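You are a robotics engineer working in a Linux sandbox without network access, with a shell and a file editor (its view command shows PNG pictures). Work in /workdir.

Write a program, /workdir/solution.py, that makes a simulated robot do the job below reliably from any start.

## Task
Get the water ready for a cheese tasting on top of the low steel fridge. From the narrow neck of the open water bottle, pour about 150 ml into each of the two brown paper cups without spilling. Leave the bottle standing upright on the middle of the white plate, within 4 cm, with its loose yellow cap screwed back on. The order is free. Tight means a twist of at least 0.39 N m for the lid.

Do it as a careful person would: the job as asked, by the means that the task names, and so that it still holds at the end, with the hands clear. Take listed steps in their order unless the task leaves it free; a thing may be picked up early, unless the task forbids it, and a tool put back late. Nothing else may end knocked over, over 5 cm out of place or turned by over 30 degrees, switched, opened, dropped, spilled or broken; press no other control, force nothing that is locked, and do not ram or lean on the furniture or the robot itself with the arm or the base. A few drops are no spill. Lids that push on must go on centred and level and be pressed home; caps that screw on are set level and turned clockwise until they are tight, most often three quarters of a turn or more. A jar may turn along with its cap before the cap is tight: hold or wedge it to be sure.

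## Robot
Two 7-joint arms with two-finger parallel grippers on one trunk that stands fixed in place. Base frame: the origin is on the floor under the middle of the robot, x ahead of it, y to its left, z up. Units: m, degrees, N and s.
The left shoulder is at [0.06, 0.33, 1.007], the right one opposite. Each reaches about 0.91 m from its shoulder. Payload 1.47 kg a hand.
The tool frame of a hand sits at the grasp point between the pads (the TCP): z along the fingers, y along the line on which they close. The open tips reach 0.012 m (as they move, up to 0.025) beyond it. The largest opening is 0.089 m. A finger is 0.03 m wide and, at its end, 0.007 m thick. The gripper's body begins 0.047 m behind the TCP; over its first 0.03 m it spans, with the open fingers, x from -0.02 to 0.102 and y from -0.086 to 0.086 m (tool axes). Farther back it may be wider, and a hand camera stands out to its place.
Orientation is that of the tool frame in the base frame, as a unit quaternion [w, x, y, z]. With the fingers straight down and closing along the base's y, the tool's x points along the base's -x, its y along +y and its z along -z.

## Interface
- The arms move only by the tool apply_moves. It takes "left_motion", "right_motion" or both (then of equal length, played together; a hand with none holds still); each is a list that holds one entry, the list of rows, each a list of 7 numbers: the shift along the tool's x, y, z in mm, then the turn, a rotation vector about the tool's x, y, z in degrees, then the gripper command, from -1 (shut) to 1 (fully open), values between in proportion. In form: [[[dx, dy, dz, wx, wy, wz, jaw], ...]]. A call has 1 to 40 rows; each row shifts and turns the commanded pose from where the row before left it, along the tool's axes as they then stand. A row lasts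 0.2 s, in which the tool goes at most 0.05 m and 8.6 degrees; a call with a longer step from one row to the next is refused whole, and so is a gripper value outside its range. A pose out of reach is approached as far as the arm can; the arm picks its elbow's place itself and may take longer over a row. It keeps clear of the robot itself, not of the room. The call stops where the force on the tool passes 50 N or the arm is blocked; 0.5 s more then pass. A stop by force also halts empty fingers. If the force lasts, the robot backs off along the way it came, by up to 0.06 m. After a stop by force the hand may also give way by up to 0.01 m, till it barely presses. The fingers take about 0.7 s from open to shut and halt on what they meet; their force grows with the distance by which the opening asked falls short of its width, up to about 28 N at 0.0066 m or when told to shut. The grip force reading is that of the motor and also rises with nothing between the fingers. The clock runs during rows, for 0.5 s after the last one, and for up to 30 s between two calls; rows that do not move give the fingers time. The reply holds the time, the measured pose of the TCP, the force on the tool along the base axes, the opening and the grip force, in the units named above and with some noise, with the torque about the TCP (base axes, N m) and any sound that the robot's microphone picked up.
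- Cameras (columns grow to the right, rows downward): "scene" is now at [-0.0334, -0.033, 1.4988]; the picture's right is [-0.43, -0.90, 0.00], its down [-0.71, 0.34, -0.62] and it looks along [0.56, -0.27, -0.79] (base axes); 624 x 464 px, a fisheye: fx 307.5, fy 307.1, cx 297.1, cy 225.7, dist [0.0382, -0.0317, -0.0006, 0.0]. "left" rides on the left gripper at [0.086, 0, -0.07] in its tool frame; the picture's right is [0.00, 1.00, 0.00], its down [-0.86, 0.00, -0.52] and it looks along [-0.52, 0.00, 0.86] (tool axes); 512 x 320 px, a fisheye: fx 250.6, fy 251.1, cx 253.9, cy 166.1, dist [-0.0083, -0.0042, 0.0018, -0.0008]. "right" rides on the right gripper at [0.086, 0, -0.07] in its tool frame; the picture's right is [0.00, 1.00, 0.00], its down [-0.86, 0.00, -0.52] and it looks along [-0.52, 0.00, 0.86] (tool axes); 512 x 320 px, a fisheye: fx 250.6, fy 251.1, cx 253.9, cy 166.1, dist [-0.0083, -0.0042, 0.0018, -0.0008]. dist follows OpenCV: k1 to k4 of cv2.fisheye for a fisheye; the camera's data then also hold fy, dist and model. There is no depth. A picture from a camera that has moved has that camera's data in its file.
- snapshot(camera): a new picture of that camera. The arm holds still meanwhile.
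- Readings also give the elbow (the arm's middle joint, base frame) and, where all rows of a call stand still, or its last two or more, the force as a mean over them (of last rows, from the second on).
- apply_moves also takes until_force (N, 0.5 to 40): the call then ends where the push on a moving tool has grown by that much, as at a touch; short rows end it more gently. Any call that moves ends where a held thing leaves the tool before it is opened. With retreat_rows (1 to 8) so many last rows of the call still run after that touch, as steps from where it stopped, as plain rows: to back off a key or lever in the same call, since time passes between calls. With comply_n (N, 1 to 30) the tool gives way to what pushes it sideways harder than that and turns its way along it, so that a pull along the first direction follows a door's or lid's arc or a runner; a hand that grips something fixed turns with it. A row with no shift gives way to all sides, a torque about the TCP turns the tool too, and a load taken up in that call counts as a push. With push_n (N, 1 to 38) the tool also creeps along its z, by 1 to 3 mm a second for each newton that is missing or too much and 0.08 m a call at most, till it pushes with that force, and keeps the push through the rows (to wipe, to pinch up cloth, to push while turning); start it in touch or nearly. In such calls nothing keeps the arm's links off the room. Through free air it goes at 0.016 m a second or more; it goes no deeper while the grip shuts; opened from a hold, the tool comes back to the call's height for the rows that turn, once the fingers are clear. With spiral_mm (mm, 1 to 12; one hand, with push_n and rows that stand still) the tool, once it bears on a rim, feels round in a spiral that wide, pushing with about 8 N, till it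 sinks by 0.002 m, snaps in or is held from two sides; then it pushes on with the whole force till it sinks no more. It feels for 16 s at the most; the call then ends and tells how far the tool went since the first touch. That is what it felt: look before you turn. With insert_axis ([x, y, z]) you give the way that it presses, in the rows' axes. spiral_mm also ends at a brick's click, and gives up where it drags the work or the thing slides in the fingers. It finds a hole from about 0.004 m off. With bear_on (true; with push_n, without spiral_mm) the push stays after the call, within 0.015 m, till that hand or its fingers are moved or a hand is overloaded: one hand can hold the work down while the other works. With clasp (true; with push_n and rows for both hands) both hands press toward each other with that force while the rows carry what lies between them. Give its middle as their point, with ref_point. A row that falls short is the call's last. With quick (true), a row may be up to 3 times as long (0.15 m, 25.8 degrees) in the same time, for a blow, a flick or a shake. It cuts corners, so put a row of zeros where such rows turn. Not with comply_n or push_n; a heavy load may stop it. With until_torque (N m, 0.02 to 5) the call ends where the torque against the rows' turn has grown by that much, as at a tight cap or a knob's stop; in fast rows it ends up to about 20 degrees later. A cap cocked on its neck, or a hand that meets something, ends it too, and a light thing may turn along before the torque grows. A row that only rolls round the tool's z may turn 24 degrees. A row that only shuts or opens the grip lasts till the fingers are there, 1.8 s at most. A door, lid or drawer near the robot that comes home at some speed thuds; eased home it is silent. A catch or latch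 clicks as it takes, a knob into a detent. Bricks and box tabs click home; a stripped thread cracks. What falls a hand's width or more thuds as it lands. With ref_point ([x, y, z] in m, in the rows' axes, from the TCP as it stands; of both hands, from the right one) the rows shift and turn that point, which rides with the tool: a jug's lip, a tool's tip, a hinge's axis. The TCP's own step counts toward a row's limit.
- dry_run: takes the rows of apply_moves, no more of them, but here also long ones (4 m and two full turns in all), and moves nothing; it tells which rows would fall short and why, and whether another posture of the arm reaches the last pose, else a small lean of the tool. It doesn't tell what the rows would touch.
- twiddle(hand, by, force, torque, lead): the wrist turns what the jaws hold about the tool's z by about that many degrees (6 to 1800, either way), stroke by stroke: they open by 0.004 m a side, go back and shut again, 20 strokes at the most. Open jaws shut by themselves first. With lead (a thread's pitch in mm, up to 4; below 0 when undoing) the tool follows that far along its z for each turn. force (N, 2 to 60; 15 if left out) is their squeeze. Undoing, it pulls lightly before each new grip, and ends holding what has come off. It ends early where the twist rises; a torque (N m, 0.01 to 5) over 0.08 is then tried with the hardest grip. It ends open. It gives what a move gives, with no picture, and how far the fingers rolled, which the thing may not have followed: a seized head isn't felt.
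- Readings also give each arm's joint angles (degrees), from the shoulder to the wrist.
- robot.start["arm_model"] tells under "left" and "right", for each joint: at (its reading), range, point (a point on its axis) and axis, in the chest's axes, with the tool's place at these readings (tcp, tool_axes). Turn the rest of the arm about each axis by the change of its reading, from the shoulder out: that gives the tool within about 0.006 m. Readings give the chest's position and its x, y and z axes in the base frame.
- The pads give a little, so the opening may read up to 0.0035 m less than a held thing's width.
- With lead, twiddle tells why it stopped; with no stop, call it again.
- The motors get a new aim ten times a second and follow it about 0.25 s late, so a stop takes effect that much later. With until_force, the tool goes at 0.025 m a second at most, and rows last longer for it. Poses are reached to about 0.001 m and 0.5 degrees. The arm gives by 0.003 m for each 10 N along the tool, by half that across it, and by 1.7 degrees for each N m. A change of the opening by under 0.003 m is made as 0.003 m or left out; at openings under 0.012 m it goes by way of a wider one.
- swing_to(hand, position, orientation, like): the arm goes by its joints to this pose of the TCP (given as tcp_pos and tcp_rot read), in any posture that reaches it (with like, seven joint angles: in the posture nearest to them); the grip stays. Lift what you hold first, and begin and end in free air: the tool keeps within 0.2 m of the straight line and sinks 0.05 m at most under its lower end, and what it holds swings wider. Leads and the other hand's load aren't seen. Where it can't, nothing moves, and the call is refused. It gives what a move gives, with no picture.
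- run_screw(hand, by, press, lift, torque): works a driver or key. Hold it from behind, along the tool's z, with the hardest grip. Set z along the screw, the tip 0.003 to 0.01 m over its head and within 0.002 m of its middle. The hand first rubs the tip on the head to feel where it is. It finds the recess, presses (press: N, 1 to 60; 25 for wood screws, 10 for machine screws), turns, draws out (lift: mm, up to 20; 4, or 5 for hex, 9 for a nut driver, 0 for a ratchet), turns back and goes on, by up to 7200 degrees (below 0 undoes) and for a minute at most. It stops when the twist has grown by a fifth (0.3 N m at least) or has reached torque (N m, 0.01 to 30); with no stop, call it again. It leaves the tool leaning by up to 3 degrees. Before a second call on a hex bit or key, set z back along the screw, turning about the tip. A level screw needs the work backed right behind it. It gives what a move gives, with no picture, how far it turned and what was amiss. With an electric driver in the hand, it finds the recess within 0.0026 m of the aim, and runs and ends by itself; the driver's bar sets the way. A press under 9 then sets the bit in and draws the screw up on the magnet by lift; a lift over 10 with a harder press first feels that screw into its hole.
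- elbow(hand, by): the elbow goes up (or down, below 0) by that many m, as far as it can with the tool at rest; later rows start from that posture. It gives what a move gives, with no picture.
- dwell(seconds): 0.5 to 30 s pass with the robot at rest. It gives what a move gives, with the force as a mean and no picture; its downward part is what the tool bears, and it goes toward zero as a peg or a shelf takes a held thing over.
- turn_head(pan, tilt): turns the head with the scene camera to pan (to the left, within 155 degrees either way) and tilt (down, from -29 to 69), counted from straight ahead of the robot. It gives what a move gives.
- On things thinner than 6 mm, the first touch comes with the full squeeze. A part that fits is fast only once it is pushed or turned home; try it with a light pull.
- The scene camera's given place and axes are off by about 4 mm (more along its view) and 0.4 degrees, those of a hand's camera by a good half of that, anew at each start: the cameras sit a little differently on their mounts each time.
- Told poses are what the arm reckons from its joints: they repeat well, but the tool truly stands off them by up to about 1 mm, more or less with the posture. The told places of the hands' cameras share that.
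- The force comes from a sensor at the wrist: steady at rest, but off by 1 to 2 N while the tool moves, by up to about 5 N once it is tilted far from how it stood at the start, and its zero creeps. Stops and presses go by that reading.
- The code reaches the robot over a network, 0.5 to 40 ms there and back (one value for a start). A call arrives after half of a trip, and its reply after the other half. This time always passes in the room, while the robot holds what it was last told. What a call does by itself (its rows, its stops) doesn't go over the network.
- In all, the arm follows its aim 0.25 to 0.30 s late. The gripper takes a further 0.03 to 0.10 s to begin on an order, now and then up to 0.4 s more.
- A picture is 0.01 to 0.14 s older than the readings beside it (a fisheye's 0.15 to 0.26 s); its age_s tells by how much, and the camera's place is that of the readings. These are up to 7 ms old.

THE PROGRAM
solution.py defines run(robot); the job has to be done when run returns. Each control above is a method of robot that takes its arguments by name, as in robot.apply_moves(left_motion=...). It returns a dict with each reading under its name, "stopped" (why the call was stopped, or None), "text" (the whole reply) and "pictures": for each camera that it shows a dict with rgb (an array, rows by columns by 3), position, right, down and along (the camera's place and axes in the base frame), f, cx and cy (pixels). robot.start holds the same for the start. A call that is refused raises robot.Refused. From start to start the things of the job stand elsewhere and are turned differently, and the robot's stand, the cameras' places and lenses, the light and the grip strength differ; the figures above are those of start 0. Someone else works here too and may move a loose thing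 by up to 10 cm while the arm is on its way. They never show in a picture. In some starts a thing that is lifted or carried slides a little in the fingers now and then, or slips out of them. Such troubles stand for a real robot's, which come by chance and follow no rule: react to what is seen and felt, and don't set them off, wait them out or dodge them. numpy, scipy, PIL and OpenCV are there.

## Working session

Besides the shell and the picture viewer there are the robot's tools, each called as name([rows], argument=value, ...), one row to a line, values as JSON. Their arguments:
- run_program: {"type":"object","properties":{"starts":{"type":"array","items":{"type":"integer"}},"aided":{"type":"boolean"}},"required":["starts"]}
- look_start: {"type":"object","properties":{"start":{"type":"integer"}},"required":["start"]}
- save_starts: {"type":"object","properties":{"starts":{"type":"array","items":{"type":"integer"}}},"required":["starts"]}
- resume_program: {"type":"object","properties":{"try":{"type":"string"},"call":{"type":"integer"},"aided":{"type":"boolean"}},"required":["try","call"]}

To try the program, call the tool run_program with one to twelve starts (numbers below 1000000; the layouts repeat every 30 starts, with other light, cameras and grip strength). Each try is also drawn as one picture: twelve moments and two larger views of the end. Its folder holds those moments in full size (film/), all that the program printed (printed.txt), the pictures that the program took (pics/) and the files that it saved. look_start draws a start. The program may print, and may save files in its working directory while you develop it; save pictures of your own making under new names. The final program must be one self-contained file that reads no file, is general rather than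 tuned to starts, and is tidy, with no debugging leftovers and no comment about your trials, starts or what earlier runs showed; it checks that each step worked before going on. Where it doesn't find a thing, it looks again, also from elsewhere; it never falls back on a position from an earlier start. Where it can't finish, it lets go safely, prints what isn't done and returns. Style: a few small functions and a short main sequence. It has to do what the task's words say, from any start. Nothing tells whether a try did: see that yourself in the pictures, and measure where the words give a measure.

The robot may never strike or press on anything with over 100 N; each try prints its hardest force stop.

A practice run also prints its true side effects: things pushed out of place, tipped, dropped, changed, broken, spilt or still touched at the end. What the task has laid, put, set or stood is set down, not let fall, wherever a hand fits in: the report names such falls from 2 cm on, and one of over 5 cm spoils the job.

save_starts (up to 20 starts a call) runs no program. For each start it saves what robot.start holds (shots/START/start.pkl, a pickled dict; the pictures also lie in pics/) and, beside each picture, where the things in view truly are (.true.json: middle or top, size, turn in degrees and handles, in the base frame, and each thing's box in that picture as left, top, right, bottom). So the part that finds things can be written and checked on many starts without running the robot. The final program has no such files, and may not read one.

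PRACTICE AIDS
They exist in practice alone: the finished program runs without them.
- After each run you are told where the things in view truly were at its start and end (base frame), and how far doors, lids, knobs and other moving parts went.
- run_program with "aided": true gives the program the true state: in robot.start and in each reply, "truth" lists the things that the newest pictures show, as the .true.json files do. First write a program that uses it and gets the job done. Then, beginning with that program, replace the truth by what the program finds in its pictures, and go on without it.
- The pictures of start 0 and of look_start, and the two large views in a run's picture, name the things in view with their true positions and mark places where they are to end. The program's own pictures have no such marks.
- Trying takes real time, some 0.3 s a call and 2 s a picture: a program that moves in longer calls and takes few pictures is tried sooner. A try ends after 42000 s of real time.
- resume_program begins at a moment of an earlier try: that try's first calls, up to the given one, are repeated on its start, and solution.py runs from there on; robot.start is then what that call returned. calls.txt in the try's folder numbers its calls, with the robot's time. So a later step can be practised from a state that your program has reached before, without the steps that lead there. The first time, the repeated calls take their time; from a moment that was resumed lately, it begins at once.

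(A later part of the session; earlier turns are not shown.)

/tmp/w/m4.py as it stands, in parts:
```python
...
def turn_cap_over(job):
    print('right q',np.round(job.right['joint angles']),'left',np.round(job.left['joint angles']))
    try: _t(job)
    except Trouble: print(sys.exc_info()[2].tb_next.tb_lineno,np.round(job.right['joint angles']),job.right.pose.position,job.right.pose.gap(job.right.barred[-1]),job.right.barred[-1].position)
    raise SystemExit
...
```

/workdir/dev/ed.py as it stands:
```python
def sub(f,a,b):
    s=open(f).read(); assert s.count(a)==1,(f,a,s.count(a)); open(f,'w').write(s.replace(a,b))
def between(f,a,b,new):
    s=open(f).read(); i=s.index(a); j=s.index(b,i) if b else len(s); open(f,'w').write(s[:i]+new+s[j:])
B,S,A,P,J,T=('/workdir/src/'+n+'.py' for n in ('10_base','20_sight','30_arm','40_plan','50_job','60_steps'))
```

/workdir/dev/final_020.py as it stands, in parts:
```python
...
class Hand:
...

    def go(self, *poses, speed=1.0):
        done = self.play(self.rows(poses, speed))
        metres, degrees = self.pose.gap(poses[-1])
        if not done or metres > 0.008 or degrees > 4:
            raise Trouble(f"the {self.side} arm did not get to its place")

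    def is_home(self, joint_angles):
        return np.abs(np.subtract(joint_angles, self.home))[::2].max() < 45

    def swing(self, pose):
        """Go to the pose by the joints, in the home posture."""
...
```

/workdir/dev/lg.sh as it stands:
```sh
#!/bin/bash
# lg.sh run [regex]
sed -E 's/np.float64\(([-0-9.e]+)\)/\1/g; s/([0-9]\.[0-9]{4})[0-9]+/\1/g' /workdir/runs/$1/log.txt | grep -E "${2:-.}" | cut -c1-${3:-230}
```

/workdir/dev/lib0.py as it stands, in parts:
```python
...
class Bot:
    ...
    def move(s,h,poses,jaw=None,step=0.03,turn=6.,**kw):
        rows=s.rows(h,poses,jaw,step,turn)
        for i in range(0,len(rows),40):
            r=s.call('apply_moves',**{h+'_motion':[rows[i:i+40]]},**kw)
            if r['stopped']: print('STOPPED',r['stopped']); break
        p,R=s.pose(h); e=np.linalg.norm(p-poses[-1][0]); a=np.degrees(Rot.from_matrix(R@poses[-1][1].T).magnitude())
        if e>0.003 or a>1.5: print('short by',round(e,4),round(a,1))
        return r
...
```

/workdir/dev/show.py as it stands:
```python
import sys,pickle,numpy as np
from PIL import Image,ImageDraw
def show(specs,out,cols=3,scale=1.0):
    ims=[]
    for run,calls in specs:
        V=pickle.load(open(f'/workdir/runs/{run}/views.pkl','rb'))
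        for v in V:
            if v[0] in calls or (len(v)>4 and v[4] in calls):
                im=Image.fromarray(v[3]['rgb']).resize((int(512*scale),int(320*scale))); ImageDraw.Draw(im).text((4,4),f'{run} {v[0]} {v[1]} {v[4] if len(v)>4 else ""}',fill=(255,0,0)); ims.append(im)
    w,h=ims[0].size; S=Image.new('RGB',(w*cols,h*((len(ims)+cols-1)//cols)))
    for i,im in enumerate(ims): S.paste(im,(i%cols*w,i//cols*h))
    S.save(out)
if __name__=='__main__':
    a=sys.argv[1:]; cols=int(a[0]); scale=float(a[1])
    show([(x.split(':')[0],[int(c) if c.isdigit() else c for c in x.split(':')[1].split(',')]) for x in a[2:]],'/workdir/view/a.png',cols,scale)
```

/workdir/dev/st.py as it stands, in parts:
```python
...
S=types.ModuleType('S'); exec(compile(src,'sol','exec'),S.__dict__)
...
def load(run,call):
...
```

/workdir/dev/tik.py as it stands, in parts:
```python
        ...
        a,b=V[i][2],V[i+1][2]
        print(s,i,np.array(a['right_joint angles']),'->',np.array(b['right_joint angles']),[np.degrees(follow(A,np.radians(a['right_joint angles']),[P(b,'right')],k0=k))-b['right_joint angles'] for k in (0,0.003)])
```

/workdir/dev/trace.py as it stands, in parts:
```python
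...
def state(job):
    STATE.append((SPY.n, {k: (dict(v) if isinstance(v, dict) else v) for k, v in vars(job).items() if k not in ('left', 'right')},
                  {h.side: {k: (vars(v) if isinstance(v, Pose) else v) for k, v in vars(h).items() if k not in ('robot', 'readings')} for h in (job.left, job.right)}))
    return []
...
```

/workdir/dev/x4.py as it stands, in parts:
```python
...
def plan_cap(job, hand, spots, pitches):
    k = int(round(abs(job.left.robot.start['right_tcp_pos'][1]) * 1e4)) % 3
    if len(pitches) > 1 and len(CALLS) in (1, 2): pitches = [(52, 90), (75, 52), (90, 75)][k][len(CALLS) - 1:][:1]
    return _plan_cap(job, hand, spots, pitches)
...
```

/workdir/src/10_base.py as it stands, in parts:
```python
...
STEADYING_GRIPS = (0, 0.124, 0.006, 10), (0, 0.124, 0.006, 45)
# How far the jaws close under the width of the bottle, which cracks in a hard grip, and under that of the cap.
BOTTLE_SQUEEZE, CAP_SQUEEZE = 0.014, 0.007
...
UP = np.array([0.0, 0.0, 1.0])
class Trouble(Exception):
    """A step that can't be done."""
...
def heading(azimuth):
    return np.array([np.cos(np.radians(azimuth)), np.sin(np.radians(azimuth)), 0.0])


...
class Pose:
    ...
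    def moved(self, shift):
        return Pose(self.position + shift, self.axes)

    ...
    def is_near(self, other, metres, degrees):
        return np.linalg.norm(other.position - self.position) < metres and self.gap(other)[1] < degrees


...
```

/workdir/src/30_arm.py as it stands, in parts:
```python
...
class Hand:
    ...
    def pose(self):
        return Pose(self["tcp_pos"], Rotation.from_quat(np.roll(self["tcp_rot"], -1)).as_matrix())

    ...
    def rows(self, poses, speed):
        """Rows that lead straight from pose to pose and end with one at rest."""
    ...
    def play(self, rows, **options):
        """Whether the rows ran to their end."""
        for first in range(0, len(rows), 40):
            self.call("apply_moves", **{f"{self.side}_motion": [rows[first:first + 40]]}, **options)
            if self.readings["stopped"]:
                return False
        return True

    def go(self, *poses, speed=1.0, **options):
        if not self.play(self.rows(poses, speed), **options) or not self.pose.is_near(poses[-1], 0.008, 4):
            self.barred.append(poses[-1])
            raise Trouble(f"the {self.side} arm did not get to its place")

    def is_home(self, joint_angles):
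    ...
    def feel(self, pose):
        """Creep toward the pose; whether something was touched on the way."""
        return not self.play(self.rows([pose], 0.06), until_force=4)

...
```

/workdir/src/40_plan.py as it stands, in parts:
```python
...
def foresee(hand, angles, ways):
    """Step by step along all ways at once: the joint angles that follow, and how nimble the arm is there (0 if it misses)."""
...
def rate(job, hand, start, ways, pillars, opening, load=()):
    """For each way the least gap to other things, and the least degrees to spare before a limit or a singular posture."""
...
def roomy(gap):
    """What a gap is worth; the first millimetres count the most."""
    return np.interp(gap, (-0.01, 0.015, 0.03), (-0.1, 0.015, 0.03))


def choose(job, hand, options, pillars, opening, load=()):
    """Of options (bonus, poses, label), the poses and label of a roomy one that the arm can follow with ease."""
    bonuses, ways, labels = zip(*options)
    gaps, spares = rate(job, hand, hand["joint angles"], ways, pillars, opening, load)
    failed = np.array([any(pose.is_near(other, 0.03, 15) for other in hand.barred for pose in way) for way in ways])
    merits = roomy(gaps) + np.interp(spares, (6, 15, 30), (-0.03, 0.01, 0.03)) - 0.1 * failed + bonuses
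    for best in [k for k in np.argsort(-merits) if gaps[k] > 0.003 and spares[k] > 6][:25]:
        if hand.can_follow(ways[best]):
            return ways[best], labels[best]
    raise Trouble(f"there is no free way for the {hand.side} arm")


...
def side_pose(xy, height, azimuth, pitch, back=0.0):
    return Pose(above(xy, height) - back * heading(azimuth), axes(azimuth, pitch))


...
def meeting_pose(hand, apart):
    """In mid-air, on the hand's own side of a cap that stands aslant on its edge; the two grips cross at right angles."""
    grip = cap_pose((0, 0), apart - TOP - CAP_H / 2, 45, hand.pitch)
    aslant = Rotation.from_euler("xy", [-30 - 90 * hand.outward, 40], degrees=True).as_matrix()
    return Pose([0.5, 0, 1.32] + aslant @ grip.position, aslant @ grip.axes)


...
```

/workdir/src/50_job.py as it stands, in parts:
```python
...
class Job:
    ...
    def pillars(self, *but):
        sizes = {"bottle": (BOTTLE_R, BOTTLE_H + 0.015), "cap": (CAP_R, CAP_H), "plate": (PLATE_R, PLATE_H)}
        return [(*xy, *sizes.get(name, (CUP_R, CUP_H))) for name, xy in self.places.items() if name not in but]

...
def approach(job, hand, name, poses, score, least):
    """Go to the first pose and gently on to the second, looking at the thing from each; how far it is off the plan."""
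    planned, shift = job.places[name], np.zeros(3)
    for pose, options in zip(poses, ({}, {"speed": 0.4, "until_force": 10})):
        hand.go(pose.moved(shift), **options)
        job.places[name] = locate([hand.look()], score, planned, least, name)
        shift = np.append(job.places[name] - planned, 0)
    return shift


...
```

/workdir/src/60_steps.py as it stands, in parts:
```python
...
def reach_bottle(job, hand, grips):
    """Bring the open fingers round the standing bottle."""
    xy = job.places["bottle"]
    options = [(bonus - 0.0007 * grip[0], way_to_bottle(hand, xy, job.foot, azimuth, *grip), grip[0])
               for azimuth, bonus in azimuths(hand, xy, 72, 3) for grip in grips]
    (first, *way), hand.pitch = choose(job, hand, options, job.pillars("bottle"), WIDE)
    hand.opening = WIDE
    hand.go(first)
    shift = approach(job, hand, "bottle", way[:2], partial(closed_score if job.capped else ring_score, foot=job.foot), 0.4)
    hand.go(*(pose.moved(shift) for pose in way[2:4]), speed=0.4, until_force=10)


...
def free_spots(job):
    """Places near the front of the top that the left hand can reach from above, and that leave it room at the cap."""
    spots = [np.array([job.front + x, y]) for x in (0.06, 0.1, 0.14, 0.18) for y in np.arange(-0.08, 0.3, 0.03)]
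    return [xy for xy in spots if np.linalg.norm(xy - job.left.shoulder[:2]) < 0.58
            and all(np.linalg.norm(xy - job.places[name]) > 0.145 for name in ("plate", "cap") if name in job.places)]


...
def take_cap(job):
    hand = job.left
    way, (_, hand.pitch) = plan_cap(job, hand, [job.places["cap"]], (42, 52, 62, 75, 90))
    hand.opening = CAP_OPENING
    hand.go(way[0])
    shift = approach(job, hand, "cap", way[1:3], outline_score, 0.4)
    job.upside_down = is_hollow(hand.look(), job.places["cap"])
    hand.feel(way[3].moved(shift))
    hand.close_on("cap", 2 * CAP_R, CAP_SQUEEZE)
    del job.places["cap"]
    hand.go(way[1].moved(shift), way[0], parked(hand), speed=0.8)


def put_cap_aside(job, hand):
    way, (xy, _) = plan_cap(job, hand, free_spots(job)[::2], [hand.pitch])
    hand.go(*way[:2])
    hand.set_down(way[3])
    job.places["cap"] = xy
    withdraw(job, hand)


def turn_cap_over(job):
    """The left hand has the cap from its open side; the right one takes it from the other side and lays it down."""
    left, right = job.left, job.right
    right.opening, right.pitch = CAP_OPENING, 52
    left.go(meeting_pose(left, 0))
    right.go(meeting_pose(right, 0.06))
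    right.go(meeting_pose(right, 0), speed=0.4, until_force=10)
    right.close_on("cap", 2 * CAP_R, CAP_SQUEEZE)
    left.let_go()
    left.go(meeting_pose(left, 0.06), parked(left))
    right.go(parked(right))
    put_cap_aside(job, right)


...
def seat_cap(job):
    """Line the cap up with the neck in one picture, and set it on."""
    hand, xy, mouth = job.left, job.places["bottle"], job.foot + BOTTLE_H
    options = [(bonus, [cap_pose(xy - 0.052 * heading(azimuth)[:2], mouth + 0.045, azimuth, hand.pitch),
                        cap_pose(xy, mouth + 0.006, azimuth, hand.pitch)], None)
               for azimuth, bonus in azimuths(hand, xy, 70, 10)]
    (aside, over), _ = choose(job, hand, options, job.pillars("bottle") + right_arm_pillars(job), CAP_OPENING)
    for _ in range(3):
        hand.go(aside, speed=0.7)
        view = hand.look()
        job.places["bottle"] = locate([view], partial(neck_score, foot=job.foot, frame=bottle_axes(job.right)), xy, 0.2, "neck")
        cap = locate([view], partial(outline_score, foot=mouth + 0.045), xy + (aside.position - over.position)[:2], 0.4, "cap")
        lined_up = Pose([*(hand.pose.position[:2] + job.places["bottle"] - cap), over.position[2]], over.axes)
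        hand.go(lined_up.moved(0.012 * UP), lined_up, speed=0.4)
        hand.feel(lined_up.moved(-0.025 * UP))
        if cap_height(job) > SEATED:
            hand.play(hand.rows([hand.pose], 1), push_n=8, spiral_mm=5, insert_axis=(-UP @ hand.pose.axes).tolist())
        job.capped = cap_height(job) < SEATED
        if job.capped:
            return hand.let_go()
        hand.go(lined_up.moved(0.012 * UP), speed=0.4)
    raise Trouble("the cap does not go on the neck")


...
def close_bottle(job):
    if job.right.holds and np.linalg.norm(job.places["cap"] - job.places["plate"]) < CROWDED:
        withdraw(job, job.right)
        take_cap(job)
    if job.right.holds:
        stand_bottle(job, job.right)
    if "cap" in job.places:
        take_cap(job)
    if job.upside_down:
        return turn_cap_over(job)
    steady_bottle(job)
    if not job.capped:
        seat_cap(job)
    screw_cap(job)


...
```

```bash
cd /workdir; cp dev/final_020.py solution.py; sed -i "s/if k not in ('robot', 'readings')}/if k not in ('robot', 'readings', 'barred')}/" dev/trace.py; for s in 17 9 26; do echo == $s; dev/lg.sh 022_start$s 'choose|FAILED|stopped|locate cap|close_on|cap_height|hollow|let_go|heard|find_things' 260 | head -42; done
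```

```text
== 17
[21 26s] find_things {'first cup': ([0.758, -0.078], 1.9), 'second cup': ([0.442, -0.076], 1.44), 'plate': ([0.596, 0.372], 1.83), 'cap': ([0.665, 0.07], 2.56), 'bottle': ([0.55, -0.045], 3.22)}
[22 26s] choose left  (array([0.665, 0.07 ]), 52) az -23 gap 43 spare 34 from [  7. -51. -10. 106.   8.  82. -20.]
[25 34s] locate cap [0.662 0.07 ] 0.73 guess [0.665 0.07 ] []
[27 39s] locate cap [0.662 0.07 ] 0.85 guess [0.665 0.07 ] []
[28 39s] is_hollow False -0.02
[30 44s] close_on left [0.6573, 0.0718, 0.8998] F [-0.2, -0.1, -0.4] w 0.0316 27.1 q [ 14.  22.   8. 117. -18.   3.  14.]
[35 62s] close_on right [0.5024, -0.0232, 1.3315] F [-3.0, 2.8, 3.4] w 0.0324 27.3 q [ 30. -17.  -8. 106.  65.  50.  -0.]
[39 62s] let_go left [0.4905, 0.0219, 1.3158] F [-0.1, 0.0, -0.8] w 0.0497 0.1 q [  8. -20.  10. 111.  75.  53.  99.] [] []
[42 70s] choose right  (array([0.518, 0.19 ]), 52) az 49 gap 35 spare 42 from [ 14. -13. -18.  79.  11.  79. -23.]
[45 82s] apply_moves ["stopped in row 18 (right hand): the force on the tool changed by as much as was asked; the commanded pose now lies on the row's line, as far along as the tool got"]
[46 83s] let_go right [0.5147, 0.1862, 0.9059] F [-2.0, 1.4, 0.5] w 0.0504 0.0 q [ 37.  28.  11. 108. -21.   8.  16.] [] []
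[66 102s] find_things {'first cup': ([0.756, -0.078], 1.97), 'second cup': ([0.442, -0.076], 1.31), 'plate': ([0.596, 0.372], 1.9), 'cap': ([0.52, 0.19], 2.56), 'bottle': ([0.55, -0.045], 3.12)}
[67 102s] choose left  (array([0.52, 0.19]), 52) az 3 gap 62 spare 29 from [ 11. -52. -10. 107.   5.  81. -18.]
[70 108s] locate cap [0.5215 0.1915] 0.6 guess [0.52 0.19] []
[72 113s] locate cap [0.52 0.19] 0.68 guess [0.52 0.19] []
[73 113s] is_hollow True -0.76
[75 118s] close_on left [0.5158, 0.19, 0.901] F [0.0, -0.1, 0.0] w 0.0312 27.1 q [-50. -17.  68. 152. -22.  -2.  47.]
[80 135s] close_on right [0.5018, -0.0226, 1.3311] F [-2.4, 3.6, 4.4] w 0.0316 27.0 q [ 36. -17. -12. 106.  63.  49.   1.]
[84 136s] let_go left [0.492, 0.0228, 1.3167] F [0.3, 0.1, -0.8] w 0.0501 0.1 q [ 10. -20.   8. 111.  74.  52. 100.] [] []
[87 144s] choose right  (array([0.518, 0.19 ]), 52) az 49 gap 35 spare 42 from [ 19. -14. -22.  80.   9.  78. -22.]
[90 156s] apply_moves ["stopped in row 20 (right hand): the force on the tool changed by as much as was asked; the commanded pose now lies on the row's line, as far along as the tool got"]
[91 157s] let_go right [0.5149, 0.1871, 0.9006] F [-2.0, 1.7, 0.8] w 0.0497 0.0 q [ 40.  28.   8. 108. -16.   7.  13.] [] []
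[111 176s] find_things {'first cup': ([0.756, -0.078], 1.91), 'second cup': ([0.442, -0.076], 1.34), 'plate': ([0.596, 0.372], 1.89), 'cap': ([0.52, 0.19], 2.57), 'bottle': ([0.55, -0.045], 2.96)}
[112 176s] choose left  (array([0.52, 0.19]), 90) az -17 gap 57 spare 60 from [ 14. -52. -11. 107.   3.  81. -16.]
[115 183s] locate cap [0.52  0.193] 0.63 guess [0.52 0.19] []
[117 187s] locate cap [0.5215 0.1915] 0.66 guess [0.52 0.19] []
[118 187s] is_hollow False 0.08
[120 193s] close_on left [0.5214, 0.1917, 0.8973] F [0.1, 0.5, 0.0] w 0.0312 27.2 q [ 13.   7.   4. 120.  -1.  53.   0.]
[122 197s] choose right  0 az 20 gap 6 spare 43 from [ 18. -53. -12. 107.  -0.  81. -13.]
[129 213s] close_on right [0.5471, -0.0516, 0.9939] F [-2.8, 1.3, 0.4] w 0.054 16.4 q [ 130.  -58. -109.  109.   44.   59. -120.]
[131 213s] choose left  None az -38 gap 32 spare 17 from [  8. -17.  -6.  82.  -2. 115. -19.]
[133 217s] locate cap [ 0.5012 -0.0132] 0.64 guess [ 0.5042 -0.0132] []
[135 223s] apply_moves ["stopped in row 9 (left hand): the force on the tool changed by as much as was asked; the commanded pose now lies on the row's line, as far along as the tool got"]
[136 223s] cap_height inf []
[138 240s] cap_height inf []
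[139 242s] GO FAILED seat_cap [0.008 0.662] [ 0.5476 -0.047   1.1275] left [0.5512, -0.0433, 1.1211] F [0.5, 0.1, -0.7] w 0.0312 27.2 q [ 41.  46. -13.  23.   9. 111.  -3.]
[142 248s] let_go right [0.5473, -0.0514, 0.9935] F [-3.0, 1.8, 0.3] w 0.0884 0.1 q [ 130.  -58. -109.  109.   44.   59. -120.] [] []
[152 258s] find_things {'first cup': ([0.75, -0.076], 1.91), 'second cup': ([0.438, -0.074], 1.54), 'plate': ([0.588, 0.372], 2.0), 'bottle': ([0.545, -0.045], 2.97)}
[153 258s] choose left  (array([0.558, 0.19 ]), 90) az -16 gap 45 spare 62 from [ 43. -21. -29.  82. -11. 116.  -9.]
[156 270s] apply_moves ["stopped in row 21 (left hand): the force on the tool changed by as much as was asked; the commanded pose now lies on the row's line, as far along as the tool got"]
[157 270s] let_go left [0.5577, 0.1898, 0.8956] F [0.0, 0.2, 0.1] w 0.0504 0.1 q [ 43.  15. -29. 112.   9.  55.  -6.] [] []
[177 288s] find_things {'first cup': ([0.754, -0.076], 1.93), 'second cup': ([0.442, -0.076], 1.39), 'plate': ([0.596, 0.372], 1.91), 'cap': ([0.555, 0.19], 2.55), 'bottle': ([0.55, -0.045], 3.08)}
== 9
[21 27s] find_things {'first cup': ([0.692, -0.082], 2.05), 'second cup': ([0.512, -0.33], 1.66), 'plate': ([0.556, 0.364], 1.59), 'cap': ([0.705, 0.065], 2.89), 'bottle': ([0.495, 0.185], 2.61)}
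[22 27s] choose left  (array([0.705, 0.065]), 52) az -82 gap 27 spare 46 from [ 14. -52. -11. 107.   3.  81. -16.]
[25 35s] locate cap [0.708 0.071] 0.72 guess [0.705 0.065] []
[27 39s] locate cap [0.7095 0.071 ] 0.91 guess [0.705 0.065] []
[28 39s] is_hollow False 0.04
[30 45s] close_on left [0.7089, 0.0765, 0.9013] F [1.1, -0.2, 3.5] w 0.0313 17.3 q [  29.   43.  -26.   77.   62.   65. -100.]
[35 62s] close_on right [0.5025, -0.0232, 1.3288] F [-0.5, -1.5, 0.7] w 0.0313 16.3 q [  7. -17.  10. 106.  72.  56.  -2.]
[39 63s] let_go left [0.4911, 0.0221, 1.3158] F [0.9, -0.2, 2.3] w 0.0496 0.0 q [ 39. -20. -13. 112.  65.  44. 103.] [] []
[42 71s] choose right  (array([0.558, 0.07 ]), 52) az 39 gap 49 spare 29 from [ -6. -12.  -3.  78.  17.  80. -27.]
[45 82s] apply_moves ["stopped in row 20 (right hand): the force on the tool changed by as much as was asked; the commanded pose now lies on the row's line, as far along as the tool got"]
[46 83s] let_go right [0.5539, 0.0673, 0.9013] F [-0.3, -1.0, 1.3] w 0.0496 0.1 q [ 18.  21.  17. 120. -37.   3.  30.] [] []
[66 101s] find_things {'first cup': ([0.69, -0.082], 2.11), 'second cup': ([0.512, -0.328], 1.7), 'plate': ([0.548, 0.364], 1.7), 'cap': ([0.56, 0.07], 2.58), 'bottle': ([0.495, 0.185], 2.03)}
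[67 101s] choose left  (array([0.56, 0.07]), 52) az 23 gap 32 spare 60 from [ 40. -57. -15. 106. -17.  84.   1.]
[70 108s] locate cap [0.5585 0.07  ] 0.61 guess [0.56 0.07] []
[72 113s] locate cap [0.56 0.07] 0.7 guess [0.56 0.07] []
[73 113s] is_hollow True -0.76
[75 118s] close_on left [0.5543, 0.0685, 0.9004] F [-0.6, 0.4, 0.4] w 0.0316 16.2 q [ 18.  13.  20. 120. -60.  42. 104.]
[80 135s] close_on right [0.5021, -0.0232, 1.3296] F [-1.3, -0.4, 0.9] w 0.0313 16.2 q [ 17. -16.   2. 106.  69.  54.  -1.]
[84 136s] let_go left [0.4924, 0.0229, 1.316] F [1.1, 0.2, 2.4] w 0.05 0.0 q [ 33. -20.  -9. 112.  67.  45. 102.] [] []
[87 144s] choose right  (array([0.558, 0.07 ]), 52) az 39 gap 49 spare 30 from [  2. -12. -10.  78.  15.  80. -26.]
[90 155s] apply_moves ["stopped in row 20 (right hand): the force on the tool changed by as much as was asked; the commanded pose now lies on the row's line, as far along as the tool got"]
[91 156s] let_go right [0.5534, 0.0667, 0.9014] F [-0.3, -1.2, 1.2] w 0.0496 0.0 q [ 26.  20.  10. 121. -26.   2.  21.] [] []
[111 176s] find_things {'first cup': ([0.692, -0.082], 2.04), 'second cup': ([0.512, -0.328], 1.69), 'plate': ([0.548, 0.364], 1.7), 'cap': ([0.56, 0.07], 2.81), 'bottle': ([0.495, 0.185], 2.17)}
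[112 176s] choose left  (array([0.56, 0.07]), 90) az -27 gap 18 spare 53 from [ 34. -56. -14. 107. -13.  82.  -2.]
[115 184s] locate cap [0.557 0.07 ] 0.6 guess [0.56 0.07] []
[117 189s] locate cap [0.557  0.0715] 0.61 guess [0.56 0.07] []
[118 189s] is_hollow False 0.01
[120 194s] close_on left [0.5578, 0.0702, 0.8965] F [0.0, -0.1, 0.2] w 0.0316 16.5 q [ 39.  22. -13. 101.   6.  58.  -4.]
[122 200s] choose right  0 az 20 gap 39 spare 29 from [  7. -52. -10. 108.   8.  81. -20.]
[129 216s] close_on right [0.4864, 0.1785, 0.994] F [-1.6, -0.4, 1.9] w 0.0571 23.9 q [ 79.  43. -33. 122.   6. -67.  19.]
[131 216s] choose left  None az -19 gap 18 spare 64 from [ 33. -19. -23.  82.  -8. 115. -12.]
[133 218s] locate cap [0.4411 0.1998] 0.63 guess [0.4411 0.1998] []
[135 222s] apply_moves ["stopped in row 6 (left hand): the force on the tool changed by as much as was asked; the commanded pose now lies on the row's line, as far along as the tool got"]
[136 222s] cap_height inf []
[137 226s] apply_moves ['the left tool went since the first touch: [0.0013, 0.0008, -0.0062]', 'stopped in row 2 (left hand): it sank and bears again, or is held from two sides; the commanded pose is now the measured one']
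[138 226s] cap_height inf []
[141 228s] locate cap [0.4411 0.1983] 0.65 guess [0.4411 0.1998] []
[143 232s] apply_moves ["stopped in row 6 (left hand): the force on the tool changed by as much as was asked; the commanded pose now lies on the row's line, as far along as the tool got"]
[144 232s] cap_height inf []
[146 250s] cap_height inf []
[147 251s] GO FAILED seat_cap [0.008 1.042] [0.4917 0.1869 1.1275] left [0.4885, 0.1823, 1.1216] F [-0.7, -0.1, 0.0] w 0.0316 16.9 q [ 32.  -4. -12.  96.   0.  88.  -0.]
[150 255s] let_go right [0.4868, 0.1783, 0.9936] F [-1.3, -0.1, 1.8] w 0.0887 0.2 q [ 79.  42. -33. 122.   6. -67.  19.] [] []
== 26
[21 27s] find_things {'first cup': ([0.59, -0.376], 1.86), 'second cup': ([0.434, -0.306], 1.27), 'plate': ([0.54, 0.228], 1.66), 'cap': ([0.665, 0.02], 3.01), 'bottle': ([0.425, 0.035], 2.0)}
[22 27s] choose left  (array([0.665, 0.02 ]), 52) az -67 gap 49 spare 60 from [ -9. -49.  -6. 106.  19.  84. -30.]
[25 35s] locate cap [0.6635 0.0215] 0.65 guess [0.665 0.02 ] []
[27 40s] locate cap [0.6635 0.02  ] 0.8 guess [0.665 0.02 ] []
[28 40s] is_hollow False 0.02
[30 45s] close_on left [0.662, 0.026, 0.8999] F [0.8, -1.2, 0.3] w 0.0311 16.8 q [  8.  30.  17. 100.  39.  30. -77.]
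[35 62s] close_on right [0.5017, -0.0227, 1.3289] F [-0.1, 0.0, 1.3] w 0.0317 16.8 q [ 37. -17. -13. 106.  63.  48.   1.]
[39 64s] let_go left [0.491, 0.0234, 1.3142] F [1.8, -2.2, 1.0] w 0.0497 0.0 q [  1. -20.  15. 111.  77.  55.  98.] [] []
[42 71s] choose right  (array([ 0.438, -0.08 ]), 52) az 63 gap 44 spare 30 from [ 20. -14. -23.  79.   9.  79. -22.]
[45 82s] apply_moves ["stopped in row 20 (right hand): the force on the tool changed by as much as was asked; the commanded pose now lies on the row's line, as far along as the tool got"]
[46 82s] let_go right [0.4367, -0.0837, 0.9016] F [-0.3, 0.0, 0.7] w 0.0497 0.1 q [ 67. -13. -35. 150.  59.  15. -87.] [] []
[66 100s] find_things {'first cup': ([0.59, -0.376], 1.81), 'second cup': ([0.434, -0.306], 1.29), 'plate': ([0.54, 0.228], 1.72), 'cap': ([0.44, -0.08], 1.29), 'bottle': ([0.425, 0.035], 2.35)}
[67 100s] choose left  (array([ 0.44, -0.08]), 90) az 43 gap 27 spare 15 from [  5. -51.  -9. 108.  10.  81. -22.]
[70 108s] locate cap [ 0.437  -0.0785] 0.31 guess [ 0.44 -0.08] []
[87 125s] find_things {'first cup': ([0.59, -0.376], 1.76), 'second cup': ([0.434, -0.306], 1.31), 'plate': ([0.54, 0.228], 1.72), 'cap': ([0.44, -0.08], 1.28), 'bottle': ([0.425, 0.035], 2.36)}
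[88 125s] choose left  (array([ 0.44, -0.08]), 90) az 23 gap 16 spare 35 from [ -9. -49.  -6. 107.  19.  84. -30.]
[91 133s] locate cap [ 0.4385 -0.077 ] 0.31 guess [ 0.44 -0.08] []
[109 150s] find_things {'first cup': ([0.59, -0.376], 1.78), 'second cup': ([0.434, -0.308], 1.27), 'plate': ([0.54, 0.228], 1.72), 'cap': ([0.44, -0.08], 1.26), 'bottle': ([0.425, 0.035], 2.45)}
[110 150s] choose left  (array([ 0.44, -0.08]), 90) az 33 gap 20 spare 35 from [ -6. -50.  -7. 107.  17.  83. -28.]
[113 157s] locate cap [ 0.437  -0.0785] 0.3 guess [ 0.44 -0.08] []
[131 174s] find_things {'first cup': ([0.59, -0.376], 1.79), 'second cup': ([0.434, -0.308], 1.33), 'plate': ([0.54, 0.228], 1.71), 'cap': ([0.44, -0.08], 1.25), 'bottle': ([0.425, 0.035], 2.34)}
[132 174s] choose left  (array([ 0.44, -0.08]), 90) az 33 gap 21 spare 31 from [ -4. -50.  -7. 107.  16.  83. -27.]
[135 182s] locate cap [ 0.4385 -0.0785] 0.28 guess [ 0.44 -0.08] []
[153 199s] find_things {'first cup': ([0.59, -0.376], 1.81), 'second cup': ([0.434, -0.308], 1.3), 'plate': ([0.54, 0.228], 1.61), 'cap': ([0.44, -0.08], 1.26), 'bottle': ([0.425, 0.035], 2.41)}
[154 199s] choose left  (array([ 0.44, -0.08]), 90) az 43 gap 24 spare 33 from [ -2. -50.  -8. 107.  14.  83. -26.]
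[157 206s] locate cap [ 0.437  -0.0785] 0.32 guess [ 0.44 -0.08] []
[174 223s] find_things {'first cup': ([0.59, -0.376], 1.82), 'second cup': ([0.434, -0.308], 1.3), 'plate': ([0.54, 0.228], 1.71), 'cap': ([0.44, -0.08], 1.29), 'bottle': ([0.425, 0.035], 2.42)}
[175 223s] choose left  (array([ 0.44, -0.08]), 90) az 23 gap 16 spare 35 from [ -8. -49.  -6. 107.  19.  84. -30.]
[178 231s] locate cap [ 0.4385 -0.0785] 0.31 guess [ 0.44 -0.08] []
[196 248s] find_things {'first cup': ([0.59, -0.376], 1.81), 'second cup': ([0.434, -0.308], 1.3), 'plate': ([0.54, 0.228], 1.69), 'cap': ([0.44, -0.08], 1.29), 'bottle': ([0.425, 0.035], 2.4)}
[197 248s] choose left  (array([ 0.44, -0.08]), 90) az 33 gap 21 spare 34 from [ -6. -50.  -7. 107.  17.  83. -28.]
[200 255s] locate cap [ 0.437  -0.0785] 0.3 guess [ 0.44 -0.08] []
[218 273s] find_things {'first cup': ([0.59, -0.376], 1.82), 'second cup': ([0.434, -0.308], 1.32), 'plate': ([0.54, 0.228], 1.7), 'cap': ([0.44, -0.08], 1.29), 'bottle': ([0.425, 0.035], 2.38)}
[219 273s] choose left  (array([ 0.44, -0.08]), 90) az 33 gap 21 spare 32 from [ -4. -50.  -7. 107.  16.  83. -27.]
[222 280s] locate cap [ 0.4385 -0.0785] 0.31 guess [ 0.44 -0.08] []
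[240 297s] find_things {'first cup': ([0.59, -0.376], 1.84), 'second cup': ([0.434, -0.308], 1.31), 'plate': ([0.54, 0.228], 1.7), 'cap': ([0.44, -0.08], 1.29), 'bottle': ([0.425, 0.035], 2.47)}
[241 297s] choose left  (array([ 0.44, -0.08]), 90) az 43 gap 21 spare 34 from [ -2. -50.  -8. 107.  15.  83. -26.]
[244 305s] locate cap [ 0.437  -0.0785] 0.33 guess [ 0.44 -0.08] []
[261 322s] find_things {'first cup': ([0.59, -0.376], 1.83), 'second cup': ([0.434, -0.308], 1.29), 'plate': ([0.54, 0.228], 1.69), 'cap': ([0.44, -0.08], 1.26), 'bottle': ([0.425, 0.035], 2.41)}
[262 322s] choose left  (array([ 0.44, -0.08]), 90) az 23 gap 16 spare 33 from [ -8. -49.  -7. 107.  19.  84. -29.]
[265 330s] locate cap [ 0.437  -0.0785] 0.32 guess [ 0.44 -0.08] []
[283 347s] find_things {'first cup': ([0.59, -0.376], 1.81), 'second cup': ([0.434, -0.308], 1.3), 'plate': ([0.54, 0.228], 1.7), 'cap': ([0.44, -0.08], 1.26), 'bottle': ([0.425, 0.035], 2.34)}
```

```bash
cd /workdir; python3 dev/show.py 3 1.0 022_start9:36,37,38,133,136,138 022_start17:133,136 022_start26:70
```

```text
(no output)
```

View /workdir/view/a.png

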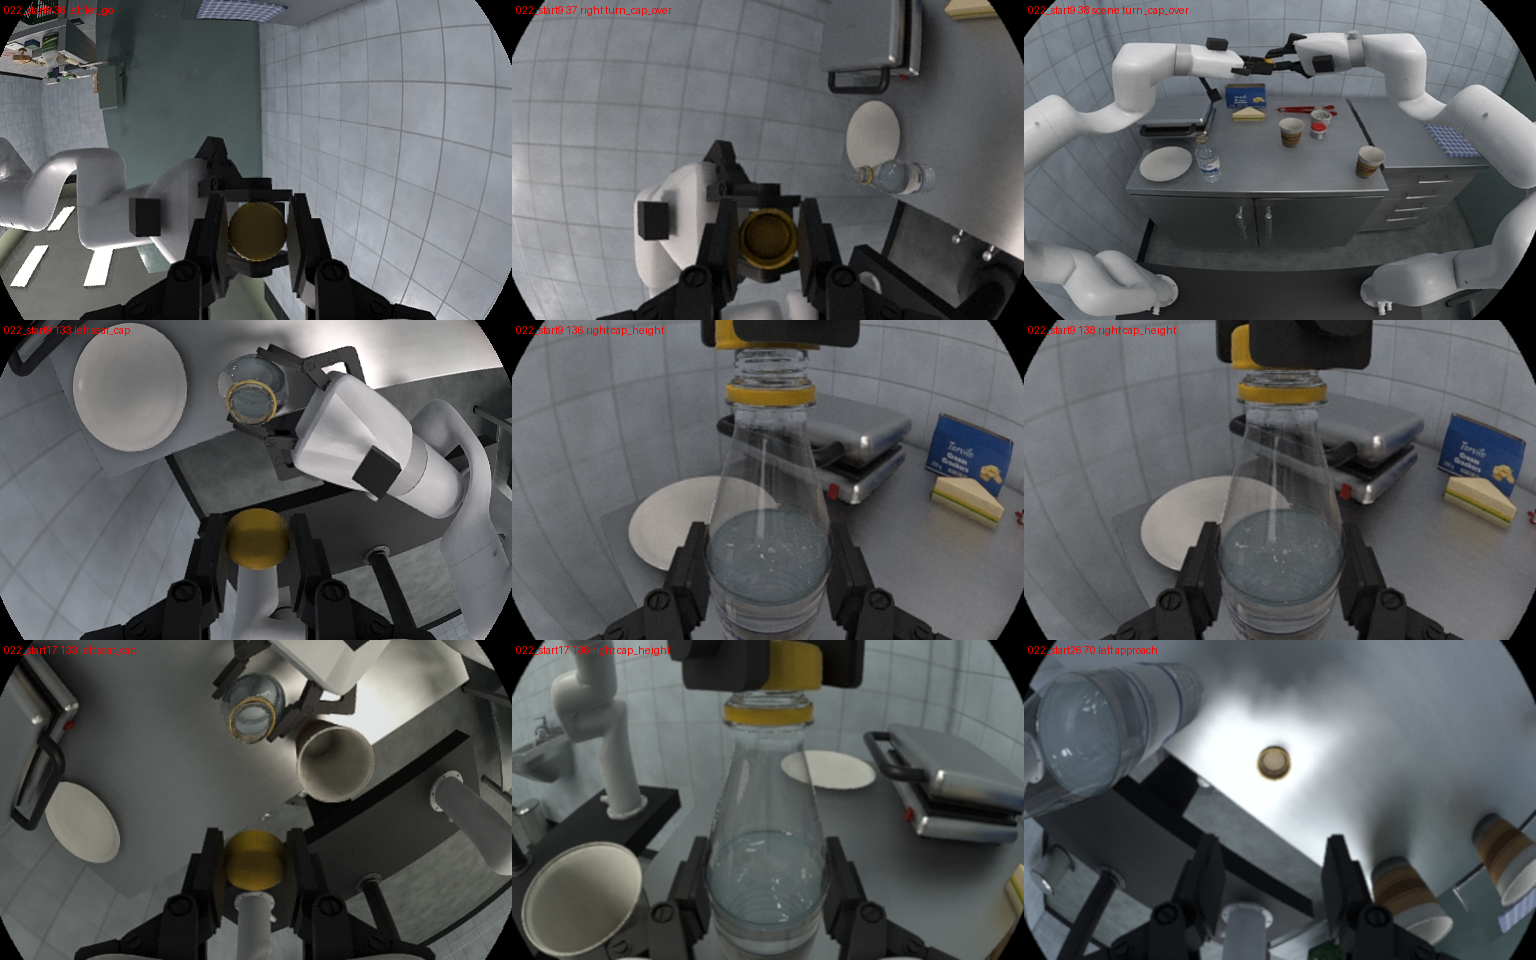

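```bash
cd /workdir; dev/lg.sh 022_start17 'FAILED' 60 | sed -E 's/^\[[^]]*\]//' | cut -c1-22| sort | uniq -c; cat > /tmp/w/e5.py <<'EOF'
import sys; sys.path.insert(0,'/workdir/dev')
from ed import *
sub(A,'''    def go(self, *poses, speed=1.0, **options):
        if not self.play(self.rows(poses, speed), **options) or not self.pose.is_near(poses[-1], 0.008, 4):
            self.barred.append(poses[-1])
            raise Trouble(f"the {self.side} arm did not get to its place")
''','''    def go(self, *poses, speed=1.0):
        if not self.play(self.rows(poses, speed)) or not self.pose.is_near(poses[-1], 0.008, 4):
            raise Trouble(f"the {self.side} arm did not get to its place")

    def ease(self, *poses):
        """Go gently, where something unseen may be in the way; later ways avoid a pose that proves barred."""
        if not self.play(self.rows(poses, 0.4), until_force=10):
            self.barred.append(poses[-1])
            raise Trouble(f"the {self.side} hand met something")
''')
sub(P,'''    failed = np.array([any(pose.is_near(other, 0.03, 15) for other in hand.barred for pose in way) for way in ways])
    merits = roomy(gaps) + np.interp(spares, (6, 15, 30), (-0.03, 0.01, 0.03)) - 0.1 * failed + bonuses
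''','''    barred = np.array([any(pose.is_near(other, 0.03, 15) for other in hand.barred for pose in way) for way in ways])
    merits = roomy(gaps) + np.interp(spares, (6, 15, 30), (-0.03, 0.01, 0.03)) - 0.1 * barred + bonuses
''')
sub(J,'''    for pose, options in zip(poses, ({}, {"speed": 0.4, "until_force": 10})):
        hand.go(pose.moved(shift), **options)
''','''    for pose, move in zip(poses, (hand.go, hand.ease)):
        move(pose.moved(shift))
''')
sub(T,"hand.go(*(pose.moved(shift) for pose in way[2:4]), speed=0.4, until_force=10)","hand.ease(*(pose.moved(shift) for pose in way[2:4]))")
sub(T,"    right.go(meeting_pose(right, 0), speed=0.4, until_force=10)\n","    right.ease(meeting_pose(right, 0))\n")
sub(T,'''way[1:3], outline_score, 0.4)''','''way[1:3], outline_score, 0.25)''')
sub(T,'''    hand.feel(way[3].moved(shift))
''','''    hand.ease(way[3].moved(shift + 0.006 * UP))
    hand.feel(way[3].moved(shift))
''')
sub(T,'''        hand.go(lined_up.moved(0.012 * UP), speed=0.4)
    raise''','''        hand.play(hand.rows([lined_up.moved(0.012 * UP)], 0.4))
    raise''')
sub(T,'''        return turn_cap_over(job)
''','''        return turn_cap_over(job)
    if job.left.holds and job.left.pitch > STEEP:
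        return put_cap_aside(job, job.left)
''')
sub(B,'''# How far the jaws close''','''# Fingers that hold the cap more steeply than this hide its edge from the other hand's camera.
STEEP = 62
# How far the jaws close''')
sub(T,'''for name in ("plate", "cap") if name in job.places)]''','''for name in ("plate", "cap", "bottle") if name in job.places)]''')
EOF
python3 /tmp/w/e5.py
cat > /tmp/w/s1.py <<'EOF'
import sys; sys.path.insert(0,'/workdir/dev')
from st import *
LAY=pickle.load(open('/workdir/dev/layouts.pkl','rb'))
job,V=load('021_start137',176); job.left.readings['left_joint angles']=job.left.home; job.right.readings['right_joint angles']=job.right.home
for n in range(30):
    L=LAY[n]; job.front=L['front']; job.clutter=S.cKDTree(L['clutter']); out=[]
    for where in ('plate','bottle'):
        job.places={'first cup':L['cups'][0],'second cup':L['cups'][1],'plate':L['plate'],'bottle':L[where]}
        sp=S.free_spots(job)[::2]
        for hand,p in ((job.right,52),(job.left,90)):
            try:
                way,(xy,_)=S.plan_cap(job,hand,sp,[p]); job.places['cap']=xy; w,(_,pp)=S.plan_cap(job,job.left,[xy],(42,52,62,75,90)); del job.places['cap']
                g,s=S.rate(job,job.left,job.left.home,[w],job.pillars('cap'),0.05); out.append(f'{len(sp)} {xy.round(2)} p{pp} g{g[0]*1000:.0f}')
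            except Exception as e: out.append(repr(e)); job.places.pop('cap',0)
    print(n,' | '.join(out),flush=True)
EOF
timeout 550 python3 /tmp/w/s1.py
```

```text
     16  GO FAILED screw_cap [
      1  GO FAILED seat_cap [0
0 3 [ 0.49 -0.05] p52 g60 | 3 [0.49 0.01] p52 g48 | 3 [ 0.49 -0.05] p52 g60 | 3 [0.49 0.01] p52 g48
1 13 [0.55 0.07] p52 g42 | 13 [ 0.43 -0.08] p52 g33 | 1 [ 0.43 -0.08] p52 g33 | 1 [ 0.43 -0.08] p52 g33
2 10 [0.57 0.16] p52 g71 | 10 [0.53 0.13] p52 g59 | 2 [0.53 0.25] p52 g28 | 2 [0.61 0.22] p52 g39
3 13 [0.6  0.13] p52 g31 | 13 [0.48 0.01] p52 g64 | 6 [0.48 0.13] p52 g51 | 6 [0.48 0.13] p52 g51
4 11 [0.56 0.07] p52 g86 | 11 [0.48 0.01] p52 g45 | 2 [0.6  0.16] p52 g30 | 2 [0.6  0.16] p52 g30
5 5 [ 0.49 -0.05] p52 g34 | 5 [ 0.49 -0.05] p52 g34 | 4 [0.57 0.28] p52 g32 | 4 [0.49 0.25] p52 g44
6 10 [0.48 0.13] p52 g24 | 10 [0.56 0.13] p62 g24 | Trouble('there is no free way for the right arm') | Trouble('there is no free way for the left arm')
7 22 [0.43 0.22] p52 g55 | 22 [0.47 0.22] p52 g52 | 22 [0.43 0.22] p52 g55 | 22 [0.47 0.22] p52 g52
8 6 [0.56 0.07] p52 g30 | 6 [0.48 0.07] p52 g32 | 5 [0.52 0.07] p52 g27 | 5 [0.48 0.07] p52 g32
9 15 [0.6  0.19] p52 g40 | 15 [ 0.48 -0.05] p52 g58 | 4 [0.52 0.04] p52 g34 | 4 [ 0.48 -0.05] p52 g58
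10 6 [0.57 0.07] p52 g35 | 6 [ 0.49 -0.05] p52 g60 | 3 [0.53 0.07] p52 g37 | 3 [0.49 0.07] p52 g49
11 13 [0.6  0.16] p52 g46 | 13 [0.52 0.1 ] p52 g77 | 2 [ 0.48 -0.05] p42 g34 | Trouble('there is no free way for the left arm')
12 10 [0.56 0.07] p52 g38 | 10 [0.44 0.04] p52 g53 | 1 [0.56 0.07] p52 g36 | 1 [0.56 0.07] p52 g36
13 4 [0.57 0.1 ] p52 g31 | 4 [0.53 0.01] p52 g77 | 3 [0.53 0.07] p52 g70 | 3 [0.53 0.01] p52 g77
14 10 [0.56 0.13] p52 g35 | 10 [ 0.48 -0.05] p52 g58 | 2 [ 0.48 -0.05] p52 g58 | 2 [ 0.48 -0.05] p52 g58
15 13 [0.56 0.13] p52 g62 | 13 [ 0.48 -0.05] p52 g58 | 13 [0.6  0.13] p52 g48 | 13 [ 0.48 -0.05] p52 g58
16 9 [0.57 0.13] p52 g31 | 9 [ 0.49 -0.05] p52 g60 | 6 [0.49 0.13] p52 g41 | 6 [0.49 0.07] p52 g69
17 21 [0.43 0.22] p52 g62 | 21 [0.43 0.1 ] p52 g95 | 13 [0.43 0.25] p52 g52 | 13 [0.43 0.13] p52 g119
18 15 [0.6  0.19] p52 g33 | 15 [0.48 0.07] p52 g68 | 13 [0.56 0.07] p52 g85 | 13 [0.48 0.1 ] p52 g70
19 14 [0.56 0.13] p52 g33 | 14 [0.44 0.04] p52 g105 | 10 [0.48 0.13] p52 g33 | 10 [ 0.44 -0.08] p52 g34
20 5 [ 0.48 -0.05] p52 g58 | 5 [ 0.48 -0.05] p52 g58 | ValueError('not enough values to unpack (expected 3, got 0)') | ValueError('not enough values to unpack (expected 3, got 0)')
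21 8 [0.57 0.07] p52 g68 | 8 [ 0.49 -0.05] p52 g60 | 8 [0.57 0.07] p52 g68 | 8 [ 0.49 -0.05] p52 g60
22 15 [0.44 0.16] p75 g27 | 15 [0.56 0.16] p52 g30 | Trouble('there is no free way for the right arm') | Trouble('there is no free way for the left arm')
23 16 [0.57 0.13] p52 g88 | 16 [0.49 0.13] p52 g102 | 4 [0.49 0.25] p62 g33 | 4 [0.57 0.22] p52 g33
24 16 [0.55 0.13] p52 g51 | 16 [0.43 0.1 ] p52 g81 | 3 [ 0.43 -0.02] p52 g40 | 3 [ 0.43 -0.08] p52 g33
25 11 [0.56 0.07] p52 g76 | 11 [0.48 0.01] p52 g64 | Trouble('there is no free way for the right arm') | Trouble('there is no free way for the left arm')
26 9 [0.55 0.04] p52 g43 | 9 [ 0.43 -0.08] p52 g33 | ValueError('not enough values to unpack (expected 3, got 0)') | ValueError('not enough values to unpack (expected 3, got 0)')
27 13 [0.56 0.13] p52 g70 | 13 [ 0.48 -0.05] p52 g58 | 9 [0.48 0.13] p52 g65 | 9 [0.48 0.07] p52 g68
28 15 [0.55 0.1 ] p52 g59 | 15 [0.43 0.04] p52 g95 | 14 [0.51 0.13] p52 g38 | 14 [0.43 0.07] p52 g77
29 16 [0.56 0.1 ] p52 g88 | 16 [0.48 0.07] p52 g68 | 16 [0.56 0.1 ] p52 g88 | 16 [0.48 0.07] p52 g68
```

```bash
cd /workdir; dev/lg.sh 022_start17 'FAILED screw' 220 | head -3; cat > /tmp/w/s2.py <<'EOF'
import sys; sys.path.insert(0,'/workdir/dev')
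from st import *
LAY=pickle.load(open('/workdir/dev/layouts.pkl','rb'))
job,V=load('021_start137',176); print(job.left.shoulder)
print(sorted(round(float(np.linalg.norm(LAY[n]['plate']-job.left.shoulder[:2])),3) for n in range(30)))
for d in np.arange(0.5,0.64,0.01):
    xy=job.left.shoulder[:2]+d*S.heading(-10)[:2]
    a,n=list(S.foresee(job.left,job.left.home,[[S.side_pose(xy,S.PLATE_FLOOR+S.BOTTLE_H+0.055,20,90)]]))[-1]; print(round(d,2),a.round(),(750*n).round())
EOF
python3 /tmp/w/s2.py
```

```text
[205 341s] GO FAILED screw_cap [0.005 5.647] [ 0.5483 -0.0457  1.138 ] left [0.5448, -0.0436, 1.135] F [0.4, 0.3, -0.1] w 0.0504 0.1 q [ 44.  45. -22.  24.  15. 111. 131.]
[234 385s] GO FAILED screw_cap [0.021 5.188] [ 0.5487 -0.0453  1.138 ] left [0.5392, -0.0291, 1.148] F [0.2, 0.4, -0.2] w 0.0504 0.2 q [ 28.  47.  48.  21. -40. 117. 142.]
[263 431s] GO FAILED screw_cap [0.02  5.169] [ 0.548 -0.045  1.138] left [0.5364, -0.0316, 1.1467] F [-0.3, 0.5, -0.6] w 0.0504 0.1 q [ 28.  48.  51.  21. -43. 118. 143.]
[0.0601 0.33   1.007 ]
[0.408, 0.41, 0.424, 0.44, 0.448, 0.449, 0.464, 0.466, 0.472, 0.472, 0.473, 0.473, 0.473, 0.474, 0.48, 0.48, 0.483, 0.488, 0.488, 0.49, 0.49, 0.491, 0.492, 0.503, 0.513, 0.517, 0.535, 0.538, 0.539, 0.543]
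0.5 [[-14.   8.  27.  79.  -3.  94.  32.]] [57.]
0.51 [[-13.  10.  27.  76.  -5.  95.  33.]] [54.]
0.52 [[-12.  13.  27.  73.  -6.  95.  34.]] [52.]
0.53 [[-11.  15.  26.  70.  -7.  96.  34.]] [49.]
0.54 [[-9. 18. 26. 67. -8. 97. 35.]] [46.]
0.55 [[-8. 21. 26. 63. -9. 99. 35.]] [43.]
0.56 [[ -6.  24.  25.  58. -10. 100.  35.]] [39.]
0.57 [[ -5.  27.  25.  53. -11. 102.  35.]] [35.]
0.58 [[ -3.  31.  24.  47. -12. 104.  35.]] [29.]
0.59 [[ -0.  35.  23.  40. -14. 107.  35.]] [22.]
0.6 [[  4.  43.  22.  26. -16. 113.  34.]] [11.]
0.61 [[  4.  41.  21.  29. -15. 110.  35.]] [0.]
0.62 [[  8.  51.  20.  12. -18. 118.  33.]] [0.]
0.63 [[  7.  47.  17.  20. -14. 114.  33.]] [0.]
0.64 [[ -5.  25.  23.  65. -10.  93.  39.]] [0.]
```

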